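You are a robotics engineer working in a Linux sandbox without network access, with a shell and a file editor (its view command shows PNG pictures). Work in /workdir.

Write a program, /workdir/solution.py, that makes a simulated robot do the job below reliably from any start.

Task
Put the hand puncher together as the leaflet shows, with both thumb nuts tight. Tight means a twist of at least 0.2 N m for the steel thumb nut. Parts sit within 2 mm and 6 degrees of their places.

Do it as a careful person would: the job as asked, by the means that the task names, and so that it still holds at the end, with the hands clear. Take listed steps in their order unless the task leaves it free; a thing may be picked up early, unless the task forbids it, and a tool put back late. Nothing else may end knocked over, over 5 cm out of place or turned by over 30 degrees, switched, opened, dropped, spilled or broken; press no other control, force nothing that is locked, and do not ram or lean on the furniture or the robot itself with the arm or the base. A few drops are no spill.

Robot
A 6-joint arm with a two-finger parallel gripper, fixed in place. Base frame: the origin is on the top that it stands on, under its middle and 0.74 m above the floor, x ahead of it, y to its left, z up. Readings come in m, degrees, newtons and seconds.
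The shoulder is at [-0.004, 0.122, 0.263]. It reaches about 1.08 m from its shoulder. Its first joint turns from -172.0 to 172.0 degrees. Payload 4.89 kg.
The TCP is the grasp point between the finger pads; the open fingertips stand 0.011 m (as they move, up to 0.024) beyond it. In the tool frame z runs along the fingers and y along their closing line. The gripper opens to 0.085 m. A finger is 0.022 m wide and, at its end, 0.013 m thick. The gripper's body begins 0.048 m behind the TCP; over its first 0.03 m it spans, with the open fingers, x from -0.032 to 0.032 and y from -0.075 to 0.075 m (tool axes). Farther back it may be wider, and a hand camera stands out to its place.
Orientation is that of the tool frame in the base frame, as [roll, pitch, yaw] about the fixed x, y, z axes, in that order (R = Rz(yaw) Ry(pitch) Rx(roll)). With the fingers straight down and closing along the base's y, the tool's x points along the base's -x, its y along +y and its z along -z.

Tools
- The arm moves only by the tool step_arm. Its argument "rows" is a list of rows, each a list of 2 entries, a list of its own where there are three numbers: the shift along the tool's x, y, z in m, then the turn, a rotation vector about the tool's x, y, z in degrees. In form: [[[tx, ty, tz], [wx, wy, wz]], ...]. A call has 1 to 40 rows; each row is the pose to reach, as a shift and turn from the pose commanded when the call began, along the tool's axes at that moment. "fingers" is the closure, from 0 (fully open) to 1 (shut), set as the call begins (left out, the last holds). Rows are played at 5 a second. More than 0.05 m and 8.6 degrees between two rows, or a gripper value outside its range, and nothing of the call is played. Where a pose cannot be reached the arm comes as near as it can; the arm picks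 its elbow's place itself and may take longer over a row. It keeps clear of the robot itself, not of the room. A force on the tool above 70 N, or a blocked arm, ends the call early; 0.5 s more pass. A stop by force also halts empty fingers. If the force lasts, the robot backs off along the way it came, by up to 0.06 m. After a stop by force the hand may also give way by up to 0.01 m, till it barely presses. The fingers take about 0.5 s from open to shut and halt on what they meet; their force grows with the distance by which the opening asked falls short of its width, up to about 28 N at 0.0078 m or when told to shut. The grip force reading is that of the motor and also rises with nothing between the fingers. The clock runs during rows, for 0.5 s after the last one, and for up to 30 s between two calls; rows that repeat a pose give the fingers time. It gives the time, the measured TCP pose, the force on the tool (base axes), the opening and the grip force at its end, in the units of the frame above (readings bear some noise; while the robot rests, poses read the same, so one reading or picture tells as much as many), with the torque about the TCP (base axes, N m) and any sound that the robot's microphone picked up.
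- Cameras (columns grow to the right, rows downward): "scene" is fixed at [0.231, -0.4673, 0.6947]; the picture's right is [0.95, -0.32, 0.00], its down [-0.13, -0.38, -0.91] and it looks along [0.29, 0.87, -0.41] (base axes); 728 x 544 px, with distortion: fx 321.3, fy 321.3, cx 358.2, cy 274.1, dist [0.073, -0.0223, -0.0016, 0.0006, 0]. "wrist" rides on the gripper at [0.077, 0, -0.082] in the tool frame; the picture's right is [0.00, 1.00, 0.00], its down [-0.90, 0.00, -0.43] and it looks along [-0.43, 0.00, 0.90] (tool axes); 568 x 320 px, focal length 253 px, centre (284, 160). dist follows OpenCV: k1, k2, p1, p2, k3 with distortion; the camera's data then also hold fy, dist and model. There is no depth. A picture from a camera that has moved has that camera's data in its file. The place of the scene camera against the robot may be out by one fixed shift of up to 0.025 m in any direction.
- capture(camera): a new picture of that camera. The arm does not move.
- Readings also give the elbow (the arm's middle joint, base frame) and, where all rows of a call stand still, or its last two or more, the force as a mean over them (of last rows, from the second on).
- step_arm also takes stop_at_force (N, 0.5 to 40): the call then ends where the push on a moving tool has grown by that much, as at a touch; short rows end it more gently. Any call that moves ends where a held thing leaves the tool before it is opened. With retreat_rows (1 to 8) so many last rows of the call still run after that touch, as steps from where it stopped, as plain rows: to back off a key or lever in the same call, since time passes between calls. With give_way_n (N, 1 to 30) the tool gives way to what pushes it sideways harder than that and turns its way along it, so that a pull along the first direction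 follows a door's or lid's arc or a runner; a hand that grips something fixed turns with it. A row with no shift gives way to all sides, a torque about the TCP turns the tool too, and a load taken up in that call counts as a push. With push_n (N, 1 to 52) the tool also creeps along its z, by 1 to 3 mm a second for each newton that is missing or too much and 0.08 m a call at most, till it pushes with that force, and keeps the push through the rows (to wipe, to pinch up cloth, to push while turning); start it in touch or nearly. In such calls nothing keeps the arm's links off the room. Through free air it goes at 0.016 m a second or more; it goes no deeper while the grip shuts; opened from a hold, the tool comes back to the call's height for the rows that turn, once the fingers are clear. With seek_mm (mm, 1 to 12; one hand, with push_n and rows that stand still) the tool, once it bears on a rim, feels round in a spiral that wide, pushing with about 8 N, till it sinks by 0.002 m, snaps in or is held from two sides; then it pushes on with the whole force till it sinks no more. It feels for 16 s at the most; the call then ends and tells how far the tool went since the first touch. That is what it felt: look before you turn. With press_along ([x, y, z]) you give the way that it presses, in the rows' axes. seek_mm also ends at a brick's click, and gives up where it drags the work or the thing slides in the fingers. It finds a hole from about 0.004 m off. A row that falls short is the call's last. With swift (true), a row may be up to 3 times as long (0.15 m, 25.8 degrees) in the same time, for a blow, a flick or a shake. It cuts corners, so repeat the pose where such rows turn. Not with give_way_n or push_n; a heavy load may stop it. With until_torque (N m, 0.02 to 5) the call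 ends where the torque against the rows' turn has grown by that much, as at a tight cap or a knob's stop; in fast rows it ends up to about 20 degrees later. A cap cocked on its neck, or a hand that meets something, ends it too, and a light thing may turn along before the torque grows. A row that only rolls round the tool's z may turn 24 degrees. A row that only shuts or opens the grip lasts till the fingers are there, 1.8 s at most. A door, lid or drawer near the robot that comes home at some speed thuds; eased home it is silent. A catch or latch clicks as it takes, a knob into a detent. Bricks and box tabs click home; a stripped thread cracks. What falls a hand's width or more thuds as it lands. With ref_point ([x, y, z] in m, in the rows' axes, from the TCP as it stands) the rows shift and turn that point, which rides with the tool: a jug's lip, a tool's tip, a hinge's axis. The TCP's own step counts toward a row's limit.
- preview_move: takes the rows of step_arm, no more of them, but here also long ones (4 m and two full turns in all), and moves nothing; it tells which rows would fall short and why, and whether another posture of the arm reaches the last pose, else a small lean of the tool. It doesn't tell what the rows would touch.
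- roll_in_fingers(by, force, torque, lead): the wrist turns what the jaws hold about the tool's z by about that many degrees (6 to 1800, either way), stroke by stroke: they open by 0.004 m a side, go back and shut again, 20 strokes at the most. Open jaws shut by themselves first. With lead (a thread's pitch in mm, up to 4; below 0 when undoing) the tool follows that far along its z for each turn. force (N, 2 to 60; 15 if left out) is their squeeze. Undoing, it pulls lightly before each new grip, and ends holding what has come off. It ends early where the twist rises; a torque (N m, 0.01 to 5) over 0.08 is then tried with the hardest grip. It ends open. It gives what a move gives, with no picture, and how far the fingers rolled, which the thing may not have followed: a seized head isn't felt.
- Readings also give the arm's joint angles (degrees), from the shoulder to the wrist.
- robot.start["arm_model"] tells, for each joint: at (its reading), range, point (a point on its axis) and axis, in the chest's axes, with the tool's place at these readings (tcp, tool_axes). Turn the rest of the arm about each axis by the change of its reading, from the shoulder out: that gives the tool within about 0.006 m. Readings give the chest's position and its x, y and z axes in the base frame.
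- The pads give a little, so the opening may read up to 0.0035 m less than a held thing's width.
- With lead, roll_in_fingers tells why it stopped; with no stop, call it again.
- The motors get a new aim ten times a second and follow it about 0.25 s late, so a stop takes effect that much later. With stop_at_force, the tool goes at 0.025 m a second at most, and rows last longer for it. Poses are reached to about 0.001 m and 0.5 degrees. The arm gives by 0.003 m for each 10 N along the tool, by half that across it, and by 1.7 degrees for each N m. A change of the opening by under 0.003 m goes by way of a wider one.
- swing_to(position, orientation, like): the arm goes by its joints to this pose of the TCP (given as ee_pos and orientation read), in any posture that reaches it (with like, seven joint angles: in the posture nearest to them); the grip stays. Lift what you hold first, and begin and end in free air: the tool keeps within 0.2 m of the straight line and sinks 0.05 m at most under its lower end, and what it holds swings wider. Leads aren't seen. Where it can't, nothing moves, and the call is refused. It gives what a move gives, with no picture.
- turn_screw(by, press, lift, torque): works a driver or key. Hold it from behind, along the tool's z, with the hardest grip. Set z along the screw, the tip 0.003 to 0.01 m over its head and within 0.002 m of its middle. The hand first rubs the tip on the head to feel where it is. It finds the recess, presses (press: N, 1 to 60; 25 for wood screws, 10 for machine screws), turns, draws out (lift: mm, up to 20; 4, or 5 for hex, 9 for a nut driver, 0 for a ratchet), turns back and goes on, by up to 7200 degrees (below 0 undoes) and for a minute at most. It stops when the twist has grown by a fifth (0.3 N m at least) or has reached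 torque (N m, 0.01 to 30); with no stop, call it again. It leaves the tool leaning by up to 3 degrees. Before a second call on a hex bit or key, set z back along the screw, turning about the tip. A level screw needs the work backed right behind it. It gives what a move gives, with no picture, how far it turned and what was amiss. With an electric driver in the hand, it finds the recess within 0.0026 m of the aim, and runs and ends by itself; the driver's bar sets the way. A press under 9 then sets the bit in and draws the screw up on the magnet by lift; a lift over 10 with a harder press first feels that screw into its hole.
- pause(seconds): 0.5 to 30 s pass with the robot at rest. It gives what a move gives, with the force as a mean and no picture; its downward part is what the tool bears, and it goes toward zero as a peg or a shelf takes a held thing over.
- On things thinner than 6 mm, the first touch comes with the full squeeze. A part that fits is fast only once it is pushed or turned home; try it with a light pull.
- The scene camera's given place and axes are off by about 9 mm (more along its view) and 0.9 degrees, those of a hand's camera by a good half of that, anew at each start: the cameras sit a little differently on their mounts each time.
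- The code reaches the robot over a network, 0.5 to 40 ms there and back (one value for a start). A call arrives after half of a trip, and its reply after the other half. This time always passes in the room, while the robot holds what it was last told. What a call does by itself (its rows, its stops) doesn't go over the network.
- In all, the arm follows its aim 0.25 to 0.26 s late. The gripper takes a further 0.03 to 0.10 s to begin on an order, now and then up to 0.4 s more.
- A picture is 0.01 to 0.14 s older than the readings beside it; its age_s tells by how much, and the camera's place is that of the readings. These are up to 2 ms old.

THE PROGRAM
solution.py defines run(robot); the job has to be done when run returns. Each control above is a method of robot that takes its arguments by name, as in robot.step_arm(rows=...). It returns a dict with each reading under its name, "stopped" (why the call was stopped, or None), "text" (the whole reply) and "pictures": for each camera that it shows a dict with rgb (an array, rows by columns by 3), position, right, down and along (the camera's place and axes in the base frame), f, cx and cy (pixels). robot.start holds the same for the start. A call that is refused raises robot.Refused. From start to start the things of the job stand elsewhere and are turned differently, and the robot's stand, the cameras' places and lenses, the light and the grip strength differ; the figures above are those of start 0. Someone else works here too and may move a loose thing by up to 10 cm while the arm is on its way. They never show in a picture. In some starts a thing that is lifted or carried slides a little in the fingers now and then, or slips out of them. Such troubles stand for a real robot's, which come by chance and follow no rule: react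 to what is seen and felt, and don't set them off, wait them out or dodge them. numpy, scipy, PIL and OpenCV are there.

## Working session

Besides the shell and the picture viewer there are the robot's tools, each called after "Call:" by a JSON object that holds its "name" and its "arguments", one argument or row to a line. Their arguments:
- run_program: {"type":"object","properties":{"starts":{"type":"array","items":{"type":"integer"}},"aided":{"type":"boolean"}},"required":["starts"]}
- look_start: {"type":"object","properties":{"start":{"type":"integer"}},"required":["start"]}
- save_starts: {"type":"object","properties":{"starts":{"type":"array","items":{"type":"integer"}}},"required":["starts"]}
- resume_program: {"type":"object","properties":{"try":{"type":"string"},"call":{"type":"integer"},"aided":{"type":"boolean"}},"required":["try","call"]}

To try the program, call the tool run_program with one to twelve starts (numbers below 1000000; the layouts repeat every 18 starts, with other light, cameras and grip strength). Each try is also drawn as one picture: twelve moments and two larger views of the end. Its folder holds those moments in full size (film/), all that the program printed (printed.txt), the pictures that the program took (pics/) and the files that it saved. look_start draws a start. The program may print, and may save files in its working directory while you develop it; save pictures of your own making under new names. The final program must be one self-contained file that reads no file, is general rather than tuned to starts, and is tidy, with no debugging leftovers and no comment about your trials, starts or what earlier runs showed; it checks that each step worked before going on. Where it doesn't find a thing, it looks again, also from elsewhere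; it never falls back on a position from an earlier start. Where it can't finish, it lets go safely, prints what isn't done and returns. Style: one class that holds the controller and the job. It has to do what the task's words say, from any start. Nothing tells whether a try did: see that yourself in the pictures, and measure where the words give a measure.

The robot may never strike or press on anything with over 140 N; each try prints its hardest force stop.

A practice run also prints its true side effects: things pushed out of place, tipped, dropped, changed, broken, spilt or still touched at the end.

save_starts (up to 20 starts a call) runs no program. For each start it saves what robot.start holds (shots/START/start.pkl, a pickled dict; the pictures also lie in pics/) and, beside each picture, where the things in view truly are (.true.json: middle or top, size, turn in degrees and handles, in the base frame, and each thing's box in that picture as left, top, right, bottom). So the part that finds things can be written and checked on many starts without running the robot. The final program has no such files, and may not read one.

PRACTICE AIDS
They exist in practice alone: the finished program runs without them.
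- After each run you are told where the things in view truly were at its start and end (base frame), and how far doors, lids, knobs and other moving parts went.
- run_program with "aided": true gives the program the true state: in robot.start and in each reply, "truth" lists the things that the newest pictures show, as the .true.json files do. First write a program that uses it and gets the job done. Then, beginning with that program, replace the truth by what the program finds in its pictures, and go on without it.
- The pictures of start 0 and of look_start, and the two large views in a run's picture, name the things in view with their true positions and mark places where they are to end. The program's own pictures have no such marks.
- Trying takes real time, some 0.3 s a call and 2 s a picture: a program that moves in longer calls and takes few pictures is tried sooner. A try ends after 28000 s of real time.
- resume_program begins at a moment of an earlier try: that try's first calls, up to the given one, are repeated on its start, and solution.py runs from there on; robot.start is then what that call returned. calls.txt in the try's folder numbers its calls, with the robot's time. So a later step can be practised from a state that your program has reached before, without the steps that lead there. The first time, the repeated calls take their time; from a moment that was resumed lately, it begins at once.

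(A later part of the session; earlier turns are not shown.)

```bash
cd /workdir && cat dev/build.sh && wc -l src/* && cat src/50_job*
```

```text
#!/bin/sh
cd /workdir
if [ "$1" = dev ]; then cat src/*.py dev/tap.py $2 > solution.py; else cat src/*.py > solution.py; fi
python3 -m py_compile solution.py && wc -l solution.py
  255 src/10_geometry.py
  135 src/20_arm.py
  154 src/30_vision.py
  336 src/35_finding.py
  383 src/40_planning.py
  606 src/50_job.py
 1869 total


# ---------------------------------------------------------------- the robot and its job

HIGH = 0.4
THREAD_PITCH = 1.25 * MM
TIGHT_TORQUES = (0.3, 0.26, 0.23, 0.21)  # N m; the lower ones serve where the pads slip before the first is reached
LONGEST_SLIDE = 0.009
MOST_STALLS = 7
SWEEPS = ((0, 0), (0.08, 120), (-0.08, -120), (0, 60))  # each with its shift to the side and the camera's turn
ANYWHERE = grid(np.arange(0.0, 1.25, 0.01), np.arange(-1.1, 0.9, 0.01), [0.0])


class Setback(Exception):
    """A step did not work as planned."""


class Assembler:
    """Controls the robot, keeps track of where things are, and does the job."""

    def __init__(self, robot):
        self.robot = robot
        self.read(robot.start)
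        self.mount_error = np.zeros(6)
        self.calibrated = False
        self.cloth = self.table = self.board = self.base = self.held = None
        self.scenery, self.loose, self.failed_grasps = [], [], []
        self.slots = empty_slots()

    # ---- moving

    def read(self, reply):
        self.p = np.array(reply["ee_pos"])
        self.R = Rotation.from_euler("xyz", reply["orientation"], degrees=True).as_matrix()
        self.pose = self.p, self.R
        self.opening = reply["opening"]
        return reply["stopped"]

    def call(self, control, **arguments):
        """Runs one of the robot's controls; returns why it stopped early, if it did."""
        try:
            stopped = self.read(getattr(self.robot, control)(**arguments))
        except self.robot.Refused as refusal:
            raise Setback(f"{control} was refused: {refusal}") from refusal
        if self.held and self.opening < self.held.width / 2:
            kind, self.held = self.held.kind, None
            raise Setback(f"the {kind} is no longer in the fingers")
        return stopped

    def play(self, poses, **options):
        """Sends the tool through the poses; returns why it stopped early, if it did."""
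        while poses:
            if norm(poses[0][0] - self.p) > 0.035 or norm(turn_vector(self.R.T @ poses[0][1])) > 6:
                poses = between(self.pose, poses[0]) + poses[1:]
            turned = [norm(turn_vector(self.R.T @ R)) > 150 for _, R in poses[:39]] + [True]
            count = turned.index(True) + 1
            rows = [[((p - self.p) @ self.R).tolist(), turn_vector(self.R.T @ R).tolist()] for p, R in poses[:count]]
            stopped = self.call("step_arm", rows=rows, **options)
            if stopped:
                return stopped
            poses = poses[count:]

    def move(self, poses):
        """Goes through free air along the poses."""
        stopped = self.play(poses)
        if stopped or norm(poses[-1][0] - self.p) > 0.015:
            raise Setback(stopped or "the arm fell short of its aim")

    def go_straight(self, pose, step):
        self.move(between(self.pose, pose, step) + [pose])

    def travel(self, pose):
        """Goes to a pose by a way that is clear of all known things."""
        poses = route(self.pose, pose, self.opening, self.things(), self.held, self.table)
        if not poses:
            raise Setback("there is no clear way for the arm")
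        self.move(poses)

    def settle(self, pose):
        """Removes the error that a long move leaves."""
        for _ in range(2):
            if norm(pose[0] - self.p) > 0.4 * MM or norm(turn_vector(self.R.T @ pose[1])) > 0.3:
                self.go_straight(pose, 0.003)

    def feel(self, target, force, step):
        """Shifts the tool toward a point until it meets something; returns how far it is from the point."""
        shares = spread(0, 1, step / max(norm(target - self.p), step))[1:]
        self.play([shifted(self.pose, t * (target - self.p)) for t in shares], stop_at_force=force)
        return norm(target - self.p)

    def set_fingers(self, opening):
        self.play([self.pose] * 2, fingers=float(np.clip(1 - opening / FULL_OPENING, 0, 1)))

    def release(self):
        """Opens a little and leaves upward."""
        width, self.held = self.opening, None
        self.set_fingers(width + RELEASE_GAP + 1.5 * MM)
        self.rise(0.045)

    def rise(self, height):
        self.go_straight(lifted(self.pose, self.p[2] + height), 0.015)

    # ---- looking

    def fitted(self):
        return [slot for slot in self.slots if slot.filled]

    def to_fit(self):
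        return [slot for slot in self.slots if not slot.filled]

    def in_place(self, slot):
        return carried(slot, self.base.p, self.base.R)

    def assembly(self):
        return members(self.base, self.fitted()) if self.base else []

    def things(self):
        return self.scenery + self.loose + self.assembly()

    def look(self):
        view = prepare(self.robot.capture(camera="wrist")["pictures"]["wrist"], self.opening, *self.pose)
        mount(view, self.mount_error, 4 if self.calibrated else 12)
        if self.cloth is None:
            self.cloth = cloth_tone([view])
        classify(view, self.cloth)
        return view

    def look_down(self, way, radius):
        self.travel((radius * along(way) + HIGH * UP, tool_axes(way)))
        return self.look()

    def look_at(self, target, reach, earlier=(), facing=None):
        """A view of the target, or none if the arm cannot get there."""
        place = plan_view(target, reach, self.pose, self.things(), earlier, facing)
        if not place:
            return []
        self.travel(place.pose)
        return [self.look()]

    def look_round(self, target, reach, count):
        """Views of the target from different sides."""
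        if self.opening < FULL_OPENING - 0.005:
            self.set_fingers(FULL_OPENING)
        views = []
        for _ in range(count):
            views += self.look_at(target, reach, views)
        if not views:
            raise Setback("there is no place to look from")
        return views

    # ---- finding things

    def take_stock(self, sweeps):
        """Finds out anew where everything is and which parts are in place."""
        self.set_fingers(FULL_OPENING)
        views = self.overview()
        if self.calibrated:
            self.review_all()
        else:
            self.calibrate_camera(views)
        self.survey(views, sweeps)

    def overview(self):
        """Finds the base, the board and the leaflet from high up."""
        if not self.scenery:
            self.rise(HIGH - self.p[2])
        views = []
        for way in (heading(self.base.p) if self.base else -15, 20, -55, 60):
            views.append(self.look_down(way, 0.42))
            if self.find_base(views):
                break
        else:
            raise Setback("the base is nowhere to be seen")
        views += [self.look_down(heading(self.base.p), radius) for radius in (0.6, 0.82)]
        self.cloth = cloth_tone(views[-3:-1])
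        for view in views:
            classify(view, self.cloth)
        self.find_scenery(views)
        return views

    def find_base(self, views):
        """Seeks the base in the views; tells whether it is there."""
        found = find_large("base", views, None, [], ANYWHERE)
        guesses = [centred("base", found.R @ turn(UP, yaw), centre(found)) for yaw in (0, 180)] if found else []
        bases = [fit(guess, views, [], RESTING, riders=self.fitted()) for guess in guesses + self.assembly()[:1]]
        scores = [support(members(base, self.fitted()), views, []) for base in bases]
        if bases and max(scores) > CONVINCING or found and found.score > 0.3:
            self.base = bases[np.argmax(scores)]
            return True

    def find_scenery(self, views):
        """The board and the leaflet that faces it; whatever stands beside the leaflet is kept clear of as a whole."""
        self.table, found = map_table(views), []
        places = ANYWHERE[within(self.table.hull, ANYWHERE)]
        for kind in ("board", "leaflet"):
            thing = find_large(kind, views, None, found + self.assembly(), places, *found, last_seen=self.scenery)
            if not thing or thing.score < 0.3:
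                raise Setback(f"the {kind} is nowhere to be seen")
            found.append(thing)
        self.board, leaflet = found
        self.scenery = [self.board, leaflet, body("clutter", leaflet.R, leaflet.p)]

    def calibrate_camera(self, far_views):
        """Finds how the camera sits on its mount, from views all round the bare base."""
        views = []
        for way, reach in ((-135, 0.16), (-45, 0.2), (45, 0.16), (135, 0.2)):
            views += self.look_at(self.base.p + 0.018 * UP, reach, facing=heading(self.base.p) + way)
        blue = [Record(**{**vars(view), "tensor": edge_tensor(cv2.GaussianBlur(view.colour["blue"], (0, 0), 1.5))})
                for view in views]
        rough, error = calibrate(self.base, blue, self.mount_error, (24, 18, 12, 8, 6))
        results = []
        for yaw in (0, 180):
            guess = centred("base", rough.R @ turn(UP, yaw), centre(rough))
            base, fine = calibrate(guess, views, error, (6, 4, 3, 2, 1.5))
            results.append((support([base], views, []), base, fine))
        score, base, error = max(results, key=lambda result: result[0])
        if len(views) < 3 or score < 0.65:
            raise Setback("the views of the base do not agree")
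        self.base, self.mount_error = calibrate(base, views + far_views, error, (3, 2, 1.5, 1.2, 1, 1, 1))
        self.calibrated = True
        for view in far_views:
            mount(view, self.mount_error)

    def survey(self, far_views, sweeps):
        """Finds the loose parts by so many sweeps along the table, and by more while some are missing or in doubt."""
        wanted = Counter(slot.kind for slot in self.to_fit())
        way = unit((self.board.p - self.base.p) * FLAT)
        length = norm(self.board.p - self.base.p)
        views = []
        for count, (side, spin) in enumerate(SWEEPS, 1):
            for step in spread(-0.1, length + 0.2, 0.13):
                target = self.base.p + step * way + side * np.cross(UP, way)
                views += self.look_at(target, 0.28, facing=heading(way) + spin)
            if count < min(sweeps, len(SWEEPS)):
                continue
            self.find_scenery(far_views + views)
            known = self.scenery + self.assembly()
            large = []
            for kind in ("strip", "bar"):
                part = wanted[kind] and find_large(kind, views + far_views[-1:], self.table, known + large, ANYWHERE)
                if part and part.score > CONVINCING:
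                    large.append(part)
            small = {kind: count for kind, count in wanted.items() if SHAPES[kind].round}
            self.loose = large + find_small(small, views, self.table, known + large)
            self.table = map_table(far_views + views, self.loose)
            if sum(part.score > CERTAIN for part in self.loose) == len(self.to_fit()):
                return

    def inspect(self, part):
        """Looks closely at a loose part and returns it as it truly lies, with the views of it."""
        views = self.look_round(thickest(part), 0.15, 2) if part.shape.round else self.look_round(centre(part), 0.2, 3)
        others = without(self.things(), part)
        if part.shape.round:
            found = find_round(part.kind, clues(part.kind, views, self.table, others), others, thickest(part), 0.024)
        else:
            found = find_large(part.kind, views, self.table, others, ANYWHERE[norm(ANYWHERE - part.p * FLAT) < 0.03])
        if not found or found.score < CONVINCING:
            raise Setback(f"the {part.kind} is not where it was")
        if part.kind == "nut" and wrong_way_up(found, views):
            found = flipped(found)
        found.views = views
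        self.loose = without(self.loose, part) + [found]
        return found

    def locate_base(self, views, riders, in_front):
        """Follows the small shifts of the base, which slides when a part is pushed home."""
        others = self.scenery + self.loose + [in_front]
        base = fit(self.base, views, others, stiffness([1, 1, 0.03], [0.03, 0.03, 1]), riders=riders)
        if support(members(base, riders), views, others, unseen=1) < CONVINCING:
            raise Setback("the base is not where it was")
        self.base = base

    def seated(self, slot, views):
        """The part as it sits in its place, or None; a nut may sit anywhere on its stud."""
        planned = self.in_place(slot)
        others = self.scenery + members(self.base, without(self.fitted(), slot))
        play = 0.008 if slot.kind == "nut" else 0
        guesses = [body(slot.kind, planned.R, planned.p + rise * UP) for rise in np.linspace(0, play, 5 if play else 1)]
        part = max((fit(guess, views, others, stiffness(2, 2), (3, 2, 1.5, 1, 1)) for guess in guesses),
                   key=lambda part: support([part], views, others))
        part.rise = part.p[2] - planned.p[2]
        colour_share = colour_shares(part, clues(slot.kind, views, None, []))[0]
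        shown = support([part], views, others) > 0.55 and colour_share > 0.2
        aside = norm((thickest(part) - thickest(planned) if part.shape.round else part.p - planned.p) * FLAT)
        if shown and aside < 2 * MM and -2 * MM < part.rise < play + 2 * MM and tilt(part) < 6:
            return part

    def review(self, slot):
        """Checks from two sides whether a place holds its part, and returns the part if so."""
        believed, slot.filled = slot.filled, True
        try:
            views = self.look_round(centre(self.in_place(slot)), 0.17, 2)
        finally:
            slot.filled = believed
        self.locate_base(views, without(self.fitted(), slot), self.in_place(slot))
        part = self.seated(slot, views)
        slot.filled, slot.tight = bool(part), bool(part) and slot.tight
        return part

    def review_all(self):
        """Checks the places of the parts that show, and those that are to be filled next."""
        next_kinds = [slot.kind for slot in self.to_fit()[:1]]
        for slot in self.slots[::-1]:
            if (slot.filled or slot.kind in next_kinds) and not any(covers(upper, slot) for upper in self.fitted()):
                self.review(slot)

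    # ---- handling parts

    def way_down(self, slopes, things):
        """A planner that puts a held part on bare cloth between the base and the board."""
        spots = free_spots(self.table, self.base.p + 0.2 * unit(self.board.p - self.base.p), things)
        return partial(plan_set_down, slopes=slopes, spots=spots, table=self.table, things=things)

    def choose_grasp(self, part, slot):
        """A grasp that serves to fit the part; failing that, one to put it down more handily."""
        others, spec = without(self.things(), part), GRIPS[part.kind]
        if slot and (part.kind in ("strip", "bar", "pin") or tilt(part) < 1):
            goal = self.in_place(slot)
            grasp = plan_grasp(part, self.pose, spec.steepest, spec.lowest,
                               partial(plan_insertion, goal=goal, things=others), others, self.failed_grasps)
            if grasp:
                return grasp, True
        for slopes in STANCES[part.kind]:
            grasp = plan_grasp(part, self.pose, 180, -1 if slopes == LYING else 2.5 * MM,
                               self.way_down(slopes, others), others, self.failed_grasps)
            if grasp:
                return grasp, False
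        return None, False

    def pick(self, part, grasp):
        """Takes a part as planned; the grasp counts as failed until the part is in the fingers."""
        others = without(self.things(), part)
        self.failed_grasps.append(grasp.pose)
        self.set_fingers(grasp.opening)
        before = shifted(grasp.pose, -APPROACH * grasp.R[:, 2])
        self.travel(before)
        self.settle(before)
        if self.feel(grasp.pose[0], 6, 0.004) > 0.004:
            raise Setback(f"something is in the way to the {part.kind}")
        view = self.look()
        ties = stiffness([2, 2, 0.1], [0.1, 0.1, 2]) if tilt(part) % 179 < 1 else stiffness(1, 2)
        seen = fit(grasp.part, [view] + part.views, others, ties, (3, 2, 1.5, 1, 1))
        if support([seen], [view], others) < 0.3:
            raise Setback(f"the {part.kind} is not between the fingers")
        self.set_fingers(0)
        if not min(grasp.width, grasp.spec.width) - 0.004 < self.opening < grasp.width + 0.005:
            raise Setback(f"the fingers did not close on the {part.kind}")
        self.held = gripped(seen, grasp.spec, self.pose, self.opening)
        self.loose = without(self.loose, part)
        self.failed_grasps.pop()
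        self.held.first_seen = self.see_held(self.look())

    def see_held(self, view):
        """The held part in the tool frame, as a view shows it."""
        ties = stiffness([2, 0.2, 2], [0.3, 3, 0.3], self.R)
        fits = [fit(carried(self.held, self.p + rise * MM * UP, self.R), [view], [], ties) for rise in (0, -2, 2)]
        return relative(max(fits, key=lambda part: support([part], [view], [])), *self.pose)

    def set_down(self):
        """Puts the held part on bare cloth and returns it as it should lie."""
        for slopes in STANCES[self.held.kind]:
            place = self.way_down(slopes, self.things())(self.held, self.pose)
            if place:
                break
        else:
            raise Setback(f"there is no room to put the {self.held.kind} down")
        self.travel(shifted(place.pose, (SKIM if self.held.shape.round else 0.03) * UP))
        if self.feel(place.pose[0] - 0.004 * UP, 3, 0.002) > 0.015:
            elsewhere = norm(self.table.cells - place.spot) > 0.04 + self.held.shape.size[0] / 2
            self.table.cells = self.table.cells[elsewhere]
            raise Setback(f"something lies where the {self.held.kind} was to be put down")
        part = carried(self.held, *self.pose)
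        self.loose.append(part)
        self.release()
        return part

    def make_room(self, part):
        """Helps a part that cannot be grasped: rakes it in if it lies far out, else moves a close neighbour."""
        def gap(other):
            return distance(skin(other), part).min()

        neighbours = sorted((other for other in without(self.loose, part) if gap(other) < 0.06), key=gap)
        if not (self.rake_in(part) or any(self.move_aside(self.inspect(other)) for other in neighbours)):
            raise Setback(f"the {part.kind} cannot be grasped as it lies")

    def move_aside(self, part):
        """Puts a part on a roomy spot of the cloth; tells whether it could be grasped."""
        grasp, _ = self.choose_grasp(part, None)
        if grasp:
            self.pick(part, grasp)
            self.set_down()
        return bool(grasp)

    def gather(self):
        """Fetches the small parts from the edge of the arm's reach, while the strip is still free to rake with."""
        for part in [part for part in self.loose if part.shape.round and norm(centre(part)) > FAR]:
            for _ in range(3):
                part = self.inspect(part)
                if self.move_aside(part) or not self.rake_in(part):
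                    break

    def rake_in(self, part):
        """Draws a small part nearer that lies far out, with the strip as a hook; tells whether that could be tried."""
        strips = [other for other in self.loose if other.kind == "strip"]
        if not (strips and part.shape.round and norm(centre(part)) > FAR):
            return False
        others = without(self.things(), strips[0], part)
        strokes = rake_strokes(part, others)
        if not strokes:
            return False
        strip = self.inspect(strips[0])
        way_to_rake = partial(plan_rake, part=part, strokes=strokes, things=others)
        grasp = plan_grasp(strip, self.pose, 180, 2.5 * MM, way_to_rake, others + [part], self.failed_grasps)
        if not grasp:
            return False
        self.pick(strip, grasp)
        plan = way_to_rake(self.held, self.pose)
        if plan:
            self.travel(shifted(plan.pose, 0.04 * UP))
            if self.feel(plan.pose[0], 3, 0.002) < 0.01:
                self.feel(self.p + plan.shift, 8, 0.003)
                part.p = part.p + (self.p - plan.pose[0]) * FLAT
        self.set_down()
        return True

    def insert(self, slot):
        """Carries the held part to its place and lowers it in; tells whether it went all the way."""
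        for _ in range(2):
            plan = plan_insertion(self.held, self.pose, self.in_place(slot), self.things())
            if not plan:
                return False
            self.travel(shifted(plan.pose, (slot.depth + 0.016) * UP))
            if self.feel(plan.pose[0] + (slot.depth + LONGEST_SLIDE) * UP, 5, 0.004) > 0.006:
                raise Setback(f"something is in the way of the {slot.kind}")
            view = self.look()
            seen = self.see_held(view)
            if min(norm(turn_vector(seen.R.T @ before.R)) for before in (self.held, self.held.first_seen)) > 6:
                return False
            self.locate_base([view], self.fitted(), carried(self.held, *self.pose))
            goal = self.in_place(slot)
            if self.held.shape.round:
                goal.R = plan.pose[1] @ self.held.R
            end = holding(self.held, goal)
            if self.lower_into(slot, end):
                return True
            self.feel(np.r_[self.p[:2], end[0][2] + slot.depth + 0.016], 15, 0.003)
        return False

    def lower_into(self, slot, end):
        """Feels down to the end pose, and round for the opening where the part comes to bear too early.

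        A part that has sunk in the fingers is home early: it is then hemmed in, or has gone most of a long way.
        """
        self.settle(shifted(end, (slot.depth + LONGEST_SLIDE) * UP))
        before, hemmed_in = np.inf, False
        for attempt in range(4):
            self.feel(np.r_[(self.p if attempt else end[0])[:2], end[0][2] - 0.003], 4, MM)
            short = self.p[2] - end[0][2]
            if slot.kind == "nut":
                home = (attempt or short < slot.depth - 1.2 * MM) and self.start_thread()
            else:
                stays = before - short < 1.5 * MM and short < LONGEST_SLIDE
                home = short < 1.3 * MM or stays and (hemmed_in or slot.depth > 2 * LONGEST_SLIDE)
            if home:
                return True
            if attempt < 3:
                before = short
                hemmed_in = self.play([self.pose] * 2, push_n=6, seek_mm=3, press_along=(-UP @ self.R).tolist())
        return False

    def start_thread(self):
        """Gives the held nut a first turn on its stud; tells whether it then stands a light pull."""
        def spin(degrees, **options):
            rows = [[[0, 0, 0], [0, 0, step]] for step in np.linspace(0, degrees, 14)[1:].tolist()]
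            self.call("step_arm", rows=rows, ref_point=(self.held.p * FLAT).tolist(), **options)

        roll = posture(*self.pose).roll
        spin(FIRST_TURN, push_n=4)
        if self.feel(self.p + 0.005 * UP, 7, MM) > 0.0035:
            return True
        spin(roll - posture(*self.pose).roll)
        return False

    def twist(self, degrees, torque):
        """Turns the nut between the jaws; tells whether its twist reached the torque on the way."""
        stopped = self.call("roll_in_fingers", by=degrees, force=15, torque=torque, lead=THREAD_PITCH / MM)
        if self.opening < GRIPS["nut"].width / 2:
            raise Setback("the nut is not between the jaws")
        return "torque asked for" in (stopped or "")

    def screw_down(self, slot):
        """Turns a nut till it bears, or till the fingertips are about to touch the bar; tells whether it bears."""
        self.held = None
        for _ in range(6):
            room = self.p[2] - finger_depth(GRIPS["nut"].width) - self.in_place(slot).p[2] - 0.8 * MM
            if room < 0.1 * MM:
                break
            if self.twist(min(360 * room / THREAD_PITCH, 1800), TIGHT_TORQUES[-1]):
                return True
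        return False

    def install(self, slot):
        """Brings a part to its place, by way of the cloth if it cannot be fitted as it lies."""
        parts = [part for part in self.loose if part.kind == slot.kind]
        if not parts:
            raise Setback(f"no loose {slot.kind} was found")
        part = min(parts, key=lambda part: norm(part.p - self.base.p))
        for _ in range(6):
            part = self.inspect(part)
            grasp, direct = self.choose_grasp(part, slot)
            if not grasp:
                self.make_room(part)
                continue
            self.pick(part, grasp)
            if direct and self.insert(slot):
                slot.filled = True
                if slot.kind == "nut":
                    self.screw_down(slot)
                    self.rise(0.045)
                else:
                    self.release()
                if not self.review(slot):
                    raise Setback(f"the {slot.kind} does not sit in its place")
                return
            part = self.set_down()
        raise Setback(f"the {slot.kind} does not go into its place")

    def tighten(self, slot):
        """Tries the twist of a nut on its stud once more, and checks that it has come down on the bar."""
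        nut = self.review(slot)
        if not nut:
            raise Setback("a nut is not on its stud")
        nut = body("nut", np.eye(3), self.in_place(slot).p + max(nut.rise, 0) * UP)
        others = self.scenery + self.loose + members(self.base, without(self.fitted(), slot))
        grasp = plan_grasp(nut, self.pose, 1, GRIPS["nut"].lowest, lambda held, start: Record(cost=0), others)
        if not grasp:
            raise Setback("a nut cannot be reached")
        self.set_fingers(grasp.opening)
        self.travel(shifted(grasp.pose, 0.025 * UP))
        if self.feel(grasp.pose[0], 6, 0.003) > 0.004:
            raise Setback("something is in the way to a nut")
        self.settle(grasp.pose)
        twisted = self.screw_down(slot) and any(self.twist(90, torque) for torque in TIGHT_TORQUES)
        self.rise(0.045)
        nut = self.review(slot)
        slot.tight = bool(twisted and nut and nut.rise < 3 * MM)
        if not slot.tight:
            raise Setback("a nut did not come tight")

    # ---- the job

    def assemble(self):
        """Fits the parts in the leaflet's order, tightens the nuts before the springs go in, and checks the whole."""
        for slot in self.slots:
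            if slot.kind == "spring":
                for nut in self.slots:
                    if nut.kind == "nut" and not nut.tight:
                        self.tighten(nut)
            if not slot.filled:
                if slot.kind == "strip":
                    self.gather()
                self.install(slot)
        self.review_all()
        if self.undone():
            raise Setback("a part has left its place")

    def let_go(self):
        """Leaves the hand empty, open and above the parts."""
        try:
            if self.held:
                self.set_down()
        except Setback as setback:
            print(f"Setback: {setback}.")
        if self.held:
            self.feel(self.p * FLAT, 3, 0.003)
        if self.held or self.p[2] < 0.12:
            self.release()

    def undone(self):
        return ([f"fit a {slot.kind}" for slot in self.to_fit()]
                + ["tighten a nut" for slot in self.slots if slot.kind == "nut" and not slot.tight])

    def run(self):
        """Does the job; after a setback it takes stock and goes on, until too many in a row bring no progress."""
        stalls, fewest = 0, len(self.undone())
        while stalls < MOST_STALLS:
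            try:
                self.let_go()
                self.take_stock(sweeps=1 + stalls)
                self.assemble()
                break
            except (Setback, ValueError) as setback:  # the latter comes of pictures that show too little to work with
                print(f"Setback: {setback}.")
                left = len(self.undone())
                stalls, fewest = 1 if left < fewest else stalls + 1, min(left, fewest)
        try:
            self.let_go()
            self.look_down(heading(self.p), 0.5)
        except (Setback, ValueError) as setback:
            print(f"The hand could not withdraw: {setback}.")
        left = self.undone()
        print(f"Not done: {', '.join(left)}." if left else "The hand puncher is assembled and both nuts are tight.")


def run(robot):
    Assembler(robot).run()
```

```bash
cd /workdir && cat src/10_geometry.py src/20_arm.py
```

```text
"""Assembles the hand puncher: dies, stop strip, guide bar, thumb nuts, springs, pins.

Everything is found with the wrist camera, by colour first and then by fitting edge models
of the parts to its pictures. Grasps and paths are checked against those models.
Lengths are in metres and angles in degrees, unless a name or comment says otherwise.
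"""
from collections import Counter
from functools import lru_cache, partial
from itertools import product
from types import SimpleNamespace as Record

import cv2
import numpy as np
from scipy import ndimage
from scipy.linalg import block_diag
from scipy.spatial import ConvexHull, KDTree
from scipy.spatial.transform import Rotation

MM = 0.001
UP = np.array([0.0, 0.0, 1.0])
FLAT = np.array([1.0, 1.0, 0.0])


# ---------------------------------------------------------------- geometry

def norm(v):
    return np.sqrt(np.square(v).sum(-1))


def unit(v):
    v = np.asarray(v, float)
    return v / np.maximum(norm(v), 1e-12)[..., None]


def turn(axis, degrees):
    return Rotation.from_rotvec(unit(axis) * degrees, degrees=True).as_matrix()


def turn_vector(R):
    return Rotation.from_matrix(R).as_rotvec(degrees=True)


def angle(a, b):
    return np.degrees(np.arccos(np.clip(unit(a) @ unit(b), -1, 1)))


def heading(v):
    return np.degrees(np.arctan2(v[1], v[0]))


def wrap(degrees):
    return (degrees + 180) % 360 - 180


def along(degrees):
    return np.array([np.cos(np.radians(degrees)), np.sin(np.radians(degrees)), 0.0])


def tip_over(a, b):
    """The shortest rotation that takes direction a to direction b."""
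    axis = np.cross(a, b)
    return turn(axis if norm(axis) > 1e-9 else np.cross(a, [0.6, 0.8, 0.1]), angle(a, b))


def grid(*axes):
    return np.stack(np.meshgrid(*axes, indexing="ij"), -1).reshape(-1, len(axes))


def spread(low, high, step):
    return np.linspace(low, high, int(np.ceil((high - low) / step - 1e-9)) + 1)


def circle(x, y, z, radius, count):
    """Points and tangents of a level circle."""
    t = (np.arange(count) + 0.5) * 2 * np.pi / count
    out = np.column_stack([np.cos(t), np.sin(t), 0 * t])
    return np.array([x, y, z]) + radius * out, np.cross(UP, out)


def segment(a, b, step):
    """Points and tangents of a straight edge."""
    a, b = np.array(a, float), np.array(b, float)
    count = max(2, int(round(norm(b - a) / step)))
    t = (np.arange(count)[:, None] + 0.5) / count
    return a + (b - a) * t, np.tile(unit(b - a), (count, 1))


def rectangle(x0, x1, y0, y1):
    return [(x0, y0), (x1, y0), (x1, y1), (x0, y1)]


def raised(corners, z):
    return [(x, y, z) for x, y in corners]


def box_corners(box):
    return grid(box[0:2], box[2:4], box[4:6])


def box_skin(box, step):
    points = grid(*(spread(box[k], box[k + 1], step) for k in (0, 2, 4)))
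    return points[(np.isclose(points, box[0::2]) | np.isclose(points, box[1::2])).any(1)]


def drum_rims(drum):
    x, y, radius, *ends = drum
    return np.vstack([circle(x, y, z, radius, 16)[0] for z in ends])


# ---------------------------------------------------------------- models of the things

def shape(colour, boxes=(), drums=(), wedges=(), outlines=(), holes=(), step=8):
    """A model from sizes in mm; its origin is the middle of its underside.

    boxes: (x0, x1, y0, y1, z0, z1); drums: (x, y, radius, z0, z1); holes: (x, y, z, radius);
    wedges and outlines are lists of corners.
    """
    edges = [segment(a, b, step) for corners in outlines for a, b in zip(corners, corners[1:] + corners[:1])]
    edges += [circle(x, y, z, r, 12 if r < 6 else 20) for x, y, z, r in holes]
    edges += [circle(x, y, z, r, 8 if r < 5 else 24) for x, y, r, z0, z1 in drums if z1 - z0 > 8 for z in (z0, z1)]
    boxes, drums = np.reshape(boxes, (-1, 6)) * MM, np.reshape(drums, (-1, 5)) * MM
    solids = [box_corners(box) for box in boxes] + [np.array(wedge) * MM for wedge in wedges]
    rims = [drum_rims(drum) for drum in drums]
    skin = np.vstack(solids + rims + [box_skin(box, step * MM) for box in boxes])
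    return Record(colour=colour, drums=drums, skin=skin, round=not solids,
                  hulls=[np.linspace(solid[:, None], solid, 9).reshape(-1, 3) for solid in solids] + rims,
                  faces=[np.unique(ConvexHull(solid).equations.round(7), axis=0) for solid in solids],
                  points=np.vstack([e[0] for e in edges]) * MM, tangents=np.vstack([e[1] for e in edges]),
                  middle=(skin.min(0) + skin.max(0)) / 2, size=np.ptp(skin, axis=0))


STRIP_OUTLINE = [(-95, 20.6), (-95, -20.6), (-73, -20.6), (-73, -1.5),
                 (73, -1.5), (73, -20.6), (95, -20.6), (95, 20.6)]
LEAFLET_FACE = [(-210, -96, 1), (210, -96, 1), (210, 57, 265), (-210, 57, 265)]
SHAPES = {
    "base": shape("blue", boxes=[(-100, 100, -50, 50, 0, 17.8)], drums=[(x, 22, 3.8, 17.8, 53.8) for x in (-78, 78)],
                  outlines=[raised(rectangle(-99.9, 99.9, -49.9, 49.9), 17.6)],
                  holes=[(x, -15, 17.6, 11.4) for x in (-34, 34)]),
    "strip": shape("white", boxes=[(-95, 95, -1.5, 20.6, 0, 13),
                                   (-95, -73, -20.6, 20.6, 0, 13), (73, 95, -20.6, 20.6, 0, 13)],
                   outlines=[raised(STRIP_OUTLINE, z) for z in (0, 13)],
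                   holes=[(x, 9.5, 13, 4.2) for x in (-78, 78)], step=6),
    "bar": shape("steel", boxes=[(-95, 95, -29.1, 29.1, 0, 14)],
                 outlines=[raised(rectangle(-95, 95, -29.1, 29.1), z) for z in (0, 14)],
                 holes=[(x, 18.4, 14, 4.2) for x in (-78, 78)] + [(x, -18.6, 14, 9.9) for x in (-34, 34)], step=7),
    "die": shape("brass", drums=[(0, 0, 10.85, 0.8, 16.2)], holes=[(0, 0, z, 3.9) for z in (0, 17)]),
    "nut": shape("steel", drums=[(0, 0, 13.05, 3.2, 14.7), (0, 0, 6.5, 0, 3.2)],
                 holes=[(0, 0, 0, 6.5), (0, 0, 0, 4.4), (0, 0, 15, 4.4)]),
    "spring": shape("red", drums=[(0, 0, 9.25, 0.6, 19.4)], holes=[(0, 0, z, 3.6) for z in (0, 20)]),
    "pin": shape("black", drums=[(0, 0, 13.6, 31.5, 44), (0, 0, 8.8, 44, 48.6), (0, 0, 2.85, 0, 31.5)],
                 holes=[(0, 0, 48.6, 8.8)]),
    "board": shape("wood", boxes=[(-150, 150, -105, 105, 0, 9), (93, 137, -15, 95, 9, 41)],
                   outlines=[raised(rectangle(-150, 150, -105, 105), 8.8), raised(rectangle(93, 137, -15, 95), 41)],
                   holes=[(115, y, 41, 3.7) for y in (10, 70)], step=10),
    "leaflet": shape("white", wedges=[LEAFLET_FACE + [(-210, 97, 0), (210, 97, 0)]], outlines=[LEAFLET_FACE], step=20),
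    "clutter": shape(None, boxes=[(190, 420, 50, 350, 0, 245)],
                     outlines=[raised(rectangle(190, 420, 50, 350), 0)], step=80),
}
REVERSIBLE = ("die", "strip", "spring")


def body(kind, R, p):
    """A thing: the model of a kind, with its axes R and its origin at p."""
    return Record(kind=kind, shape=SHAPES[kind], R=np.array(R, float), p=np.array(p, float))


def centred(kind, R, centre):
    return body(kind, R, centre - R @ SHAPES[kind].middle)


def carried(thing, p, R):
    """A thing given in a frame, as it stands when that frame is at p with the axes R."""
    return body(thing.kind, R @ thing.R, p + R @ thing.p)


def relative(thing, p, R):
    """A thing as given in the frame that is at p with the axes R."""
    return body(thing.kind, R.T @ thing.R, (thing.p - p) @ R)


def members(thing, riders):
    """A thing together with the parts that ride on it, which are given in its frame."""
    return [thing] + [carried(rider, thing.p, thing.R) for rider in riders]


def without(things, *left_out):
    return [thing for thing in things if not any(thing is other for other in left_out)]


def centre(thing):
    return thing.p + thing.R @ thing.shape.middle


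def skin(thing):
    return thing.shape.skin @ thing.R.T + thing.p


def tilt(thing):
    return angle(thing.R[:, 2], UP)


def distance(points, thing):
    """How far the points lie outside a thing; never more than in truth."""
    local = (points - thing.p) @ thing.R
    gaps = [(local @ faces[:, :3].T + faces[:, 3]).max(-1) for faces in thing.shape.faces]
    for x, y, radius, z0, z1 in thing.shape.drums:
        height = local[..., 2]
        gaps.append(np.maximum(norm(local[..., :2] - [x, y]) - radius, np.maximum(z0 - height, height - z1)))
    return np.min(gaps, axis=0)


def ground(point, things):
    """The height of the highest surface over a point of the table."""
    column = point * FLAT + np.arange(0, 80, 0.5)[:, None] * MM * UP
    return max([0.0] + [column[distance(column, thing) < 0.2 * MM, 2].max(initial=0) for thing in things])


def edges(thing, eye):
    """Points and tangents of the edges of a thing, with its round sides as seen from the eye."""
    points, tangents = [thing.shape.points], [thing.shape.tangents]
    local = (eye - thing.p) @ thing.R
    for x, y, radius, z0, z1 in thing.shape.drums:
        to_eye = (local - [x, y, 0]) * FLAT
        if norm(to_eye) > 1.5 * radius and z1 - z0 > 8 * MM:
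            ahead, out = radius / norm(to_eye), unit(to_eye)
            aside = np.sqrt(1 - ahead ** 2) * np.array([-out[1], out[0], 0])
            for side in (-1, 1):
                foot = [x, y, 0] + radius * (ahead * out + side * aside)
                line = segment(foot + z0 * UP, foot + z1 * UP, 3 * MM)
                points.append(line[0])
                tangents.append(line[1])
    return np.vstack(points) @ thing.R.T + thing.p, np.vstack(tangents) @ thing.R.T


def hidden(points, eye, things, shrink=0.25 * MM):
    """Which points have one of the things between them and the eye."""
    out = np.zeros(len(points), bool)
    sight = unit(points - eye)
    for thing in things:
        offset = centre(thing) - eye
        if not (offset @ offset - (sight @ offset) ** 2 < thing.shape.size @ thing.shape.size / 4).any():
            continue
        start = (points - thing.p) @ thing.R
        ray = (eye - thing.p) @ thing.R - start + 1e-12
        for faces in thing.shape.faces:
            rate = ray @ faces[:, :3].T
            t = -(start @ faces[:, :3].T + faces[:, 3] + shrink) / rate
            out |= np.where(rate < 0, t, 0).max(1) < np.where(rate > 0, t, 1).min(1)
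        for x, y, radius, z0, z1 in thing.shape.drums:
            offset = start[:, :2] - [x, y]
            t0, t1 = (z0 + shrink - start[:, 2]) / ray[:, 2], (z1 - shrink - start[:, 2]) / ray[:, 2]
            low, high = np.maximum(np.minimum(t0, t1), 0), np.minimum(np.maximum(t0, t1), 1)
            nearest = np.clip(-(offset * ray[:, :2]).sum(1) / (ray[:, :2] ** 2).sum(1), low, high)
            out |= (low < high) & (norm(offset + nearest[:, None] * ray[:, :2]) < radius - shrink)
    return out


# ---------------------------------------------------------------- arm and hand

SHOULDER = np.array([0.06, 0.0, 0.263])
UPPER_ARM, FOREARM, SIDE_STEP, WRIST_STEP, HAND_LENGTH = 0.425, 0.392, 0.134, 0.1, 0.242
LONGEST_SPAN = 0.813
FAR = 1.02  # parts that lie farther out are at the edge of the arm's reach
ROLL_LIMIT = 171
FULL_OPENING = 0.0855
TALLEST_PART = 0.05
PAD_HALF_WIDTH = 0.011
CAMERA_PLACE = np.array([0.077, 0.0, -0.082])
HAND_BOXES = MM * np.array([(-38, 38, -42, 42, -150, -60),
                            (64, 98, -17, 17, -110, -78),
                            (-58, -30, -20, 20, -122, -78)])


def tool_axes(facing, lean=0.0):
    """Fingers down, the camera looking toward `facing`; a positive lean swings the fingers that way."""
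    return turn(UP, facing) @ turn([0, 1, 0], 180 - lean)


def wrist_frame(p, z):
    """For a tool at p that points along z: the wrist's place, the elbow's axis and the direction of the last link."""
    wrist = p - HAND_LENGTH * z
    reach = (wrist - SHOULDER) * FLAT
    left = along(90 + heading(reach) - np.degrees(np.arcsin(min(SIDE_STEP / norm(reach), 1))))
    return wrist, left, unit(np.cross(z, left))


def posture(p, R):
    """Where the arm's joints lie for a tool pose, the angle of the last one, and whether the arm can do it.

    Its `span` runs from the shoulder to the wrist; its `room` is how far the wrist keeps off the robot's body.
    """
    wrist, left, link = wrist_frame(p, R[:, 2])
    knuckle = wrist - WRIST_STEP * link - SIDE_STEP * left
    span = norm(knuckle - SHOULDER)
    way = (knuckle - SHOULDER) / span
    part = min((UPPER_ARM ** 2 - FOREARM ** 2 + span ** 2) / (2 * span), UPPER_ARM)
    stand_radius = np.interp(knuckle[2], [0.16, 0.21], [0.29, 0.17])
    room = min(norm((knuckle - SHOULDER) * FLAT) - stand_radius, knuckle[0] - 0.005)
    elbow = SHOULDER + part * way + np.sqrt(UPPER_ARM ** 2 - part ** 2) * np.cross(way, left)
    roll = np.degrees(np.arctan2(link @ R[:, 1], -link @ R[:, 0]))
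    return Record(joints=[wrist, wrist - WRIST_STEP * link, knuckle, elbow], roll=roll, span=span, room=room,
                  possible=room > 0 and span < LONGEST_SPAN and abs(roll) < ROLL_LIMIT)


def comfortable(pose):
    """Whether a pose leaves the arm room for small corrections and a lift."""
    arm = posture(*pose)
    return arm.room > 0.015 and arm.span < LONGEST_SPAN - 0.005 and abs(arm.roll) < ROLL_LIMIT - 5


def rolled(p, z, roll):
    """The tool's axes at p, given its z and the angle of the last joint."""
    x = turn(z, roll) @ -wrist_frame(p, z)[2]
    return np.column_stack([x, np.cross(z, x), z])


def between(start, end, step=0.04):
    """Poses along a straight line, eased at both ends; the last joint never passes its stop."""
    (p0, R0), (p1, R1) = start, end
    if norm(p1 - p0) < 0.1 * MM and np.allclose(R0, R1, atol=1e-3):
        return []
    roll0, roll1 = posture(*start).roll, posture(*end).roll
    count = int(np.ceil(max(norm(p1 - p0) / step, norm(turn_vector(R0.T @ R1)) / 7, abs(roll1 - roll0) / 9, 1)))
    while True:
        shares = np.cumsum([1, 2] + [3] * (count - 1) + [2, 1]) / (3 * count + 3)
        poses = [start]
        for t in shares:
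            p = p0 + t * (p1 - p0)
            poses.append((p, rolled(p, unit(R0[:, 2] + t * (R1 - R0)[:, 2]), roll0 + t * (roll1 - roll0))))
        if all(norm(turn_vector(a[1].T @ b[1])) < 7.8 for a, b in zip(poses, poses[1:])):
            return poses[1:]
        count += 1 + count // 8


def finger_depth(opening):
    """How far the fingertips stand beyond the TCP."""
    return 0.0243 - 0.055 * (1 - np.sqrt(1 - ((opening / 2 - 0.005) / 0.05715) ** 2))


def finger_boxes(opening):
    """The pads, the links and the knuckles of both fingers as boxes in the tool frame."""
    y, z = opening / 2, finger_depth(opening)
    one = np.array([(-0.011, 0.011, y, y + 0.013, z - 0.040, z),
                    (-0.014, 0.014, y + 0.005, y + 0.031, z - 0.062, z - 0.036),
                    (-0.020, 0.020, y + 0.001, y + 0.020, z - 0.062, z - 0.040),
                    (-0.020, 0.020, 0.0, max(y + 0.033, 0.066), -0.105, z - 0.060)])
    return np.stack([one, one[:, [0, 1, 3, 2, 4, 5]] * [1, 1, -1, -1, 1, 1]], 1).reshape(-1, 6)


@lru_cache(maxsize=None)
def hand_points(opening_mm):
    """Points all over the hand in the tool frame, and the room that each of them needs."""
    boxes = finger_boxes(opening_mm * MM)
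    groups = [(boxes[:2], 5, 0), (boxes[2:6], 11, 2), (boxes[6:], 16, 4), (HAND_BOXES, 18, 5)]
    skins = [(box_skin(box, step * MM), room * MM) for group, step, room in groups for box in group]
    return np.vstack([s for s, _ in skins]), np.concatenate([np.full(len(s), room) for s, room in skins])


def clearance(pose, opening, things, held=None, floor=0.0):
    """The least gap from hand, arm and held part to the floor and the things; -1 if out of reach."""
    p, R = pose
    arm = posture(p, R)
    if not arm.possible:
        return -1.0
    points, room = hand_points(round(opening / MM))
    if held:
        points, room = np.vstack([points, skin(held)]), np.r_[room, np.zeros(len(held.shape.skin))]
    flange = np.linspace(p - 0.15 * R[:, 2], arm.joints[0], 3)
    wrist = np.vstack([np.linspace(a, b, 5) for a, b in zip(arm.joints[:2], arm.joints[1:])])
    forearm = np.linspace(*arm.joints[2:], 12)
    points = np.vstack([points @ R.T + p, flange, wrist, forearm])
    room = np.r_[room, np.repeat([0.05, 0.068, 0.055], [len(flange), len(wrist), len(forearm)])]
    least = (points[:, 2] - room).min() - floor
    for thing in things:
        near = norm(points - centre(thing)) - room < norm(thing.shape.size) / 2 + least
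        if near.any():
            least = min(least, (distance(points[near], thing) - room[near]).min())
    return least


def shifted(pose, shift):
    return pose[0] + shift, pose[1]


def lifted(pose, height):
    """The pose raised to a height, and drawn in as far as the arm's length demands."""
    p, R = shifted(pose, max(height - pose[0][2], 0) * UP)
    while p[2] > pose[0][2] and posture(p, R).span > LONGEST_SPAN - 0.002 and norm(p * FLAT) > 0.5:
        p = p - 0.003 * unit(p * FLAT)
    return p, R
```

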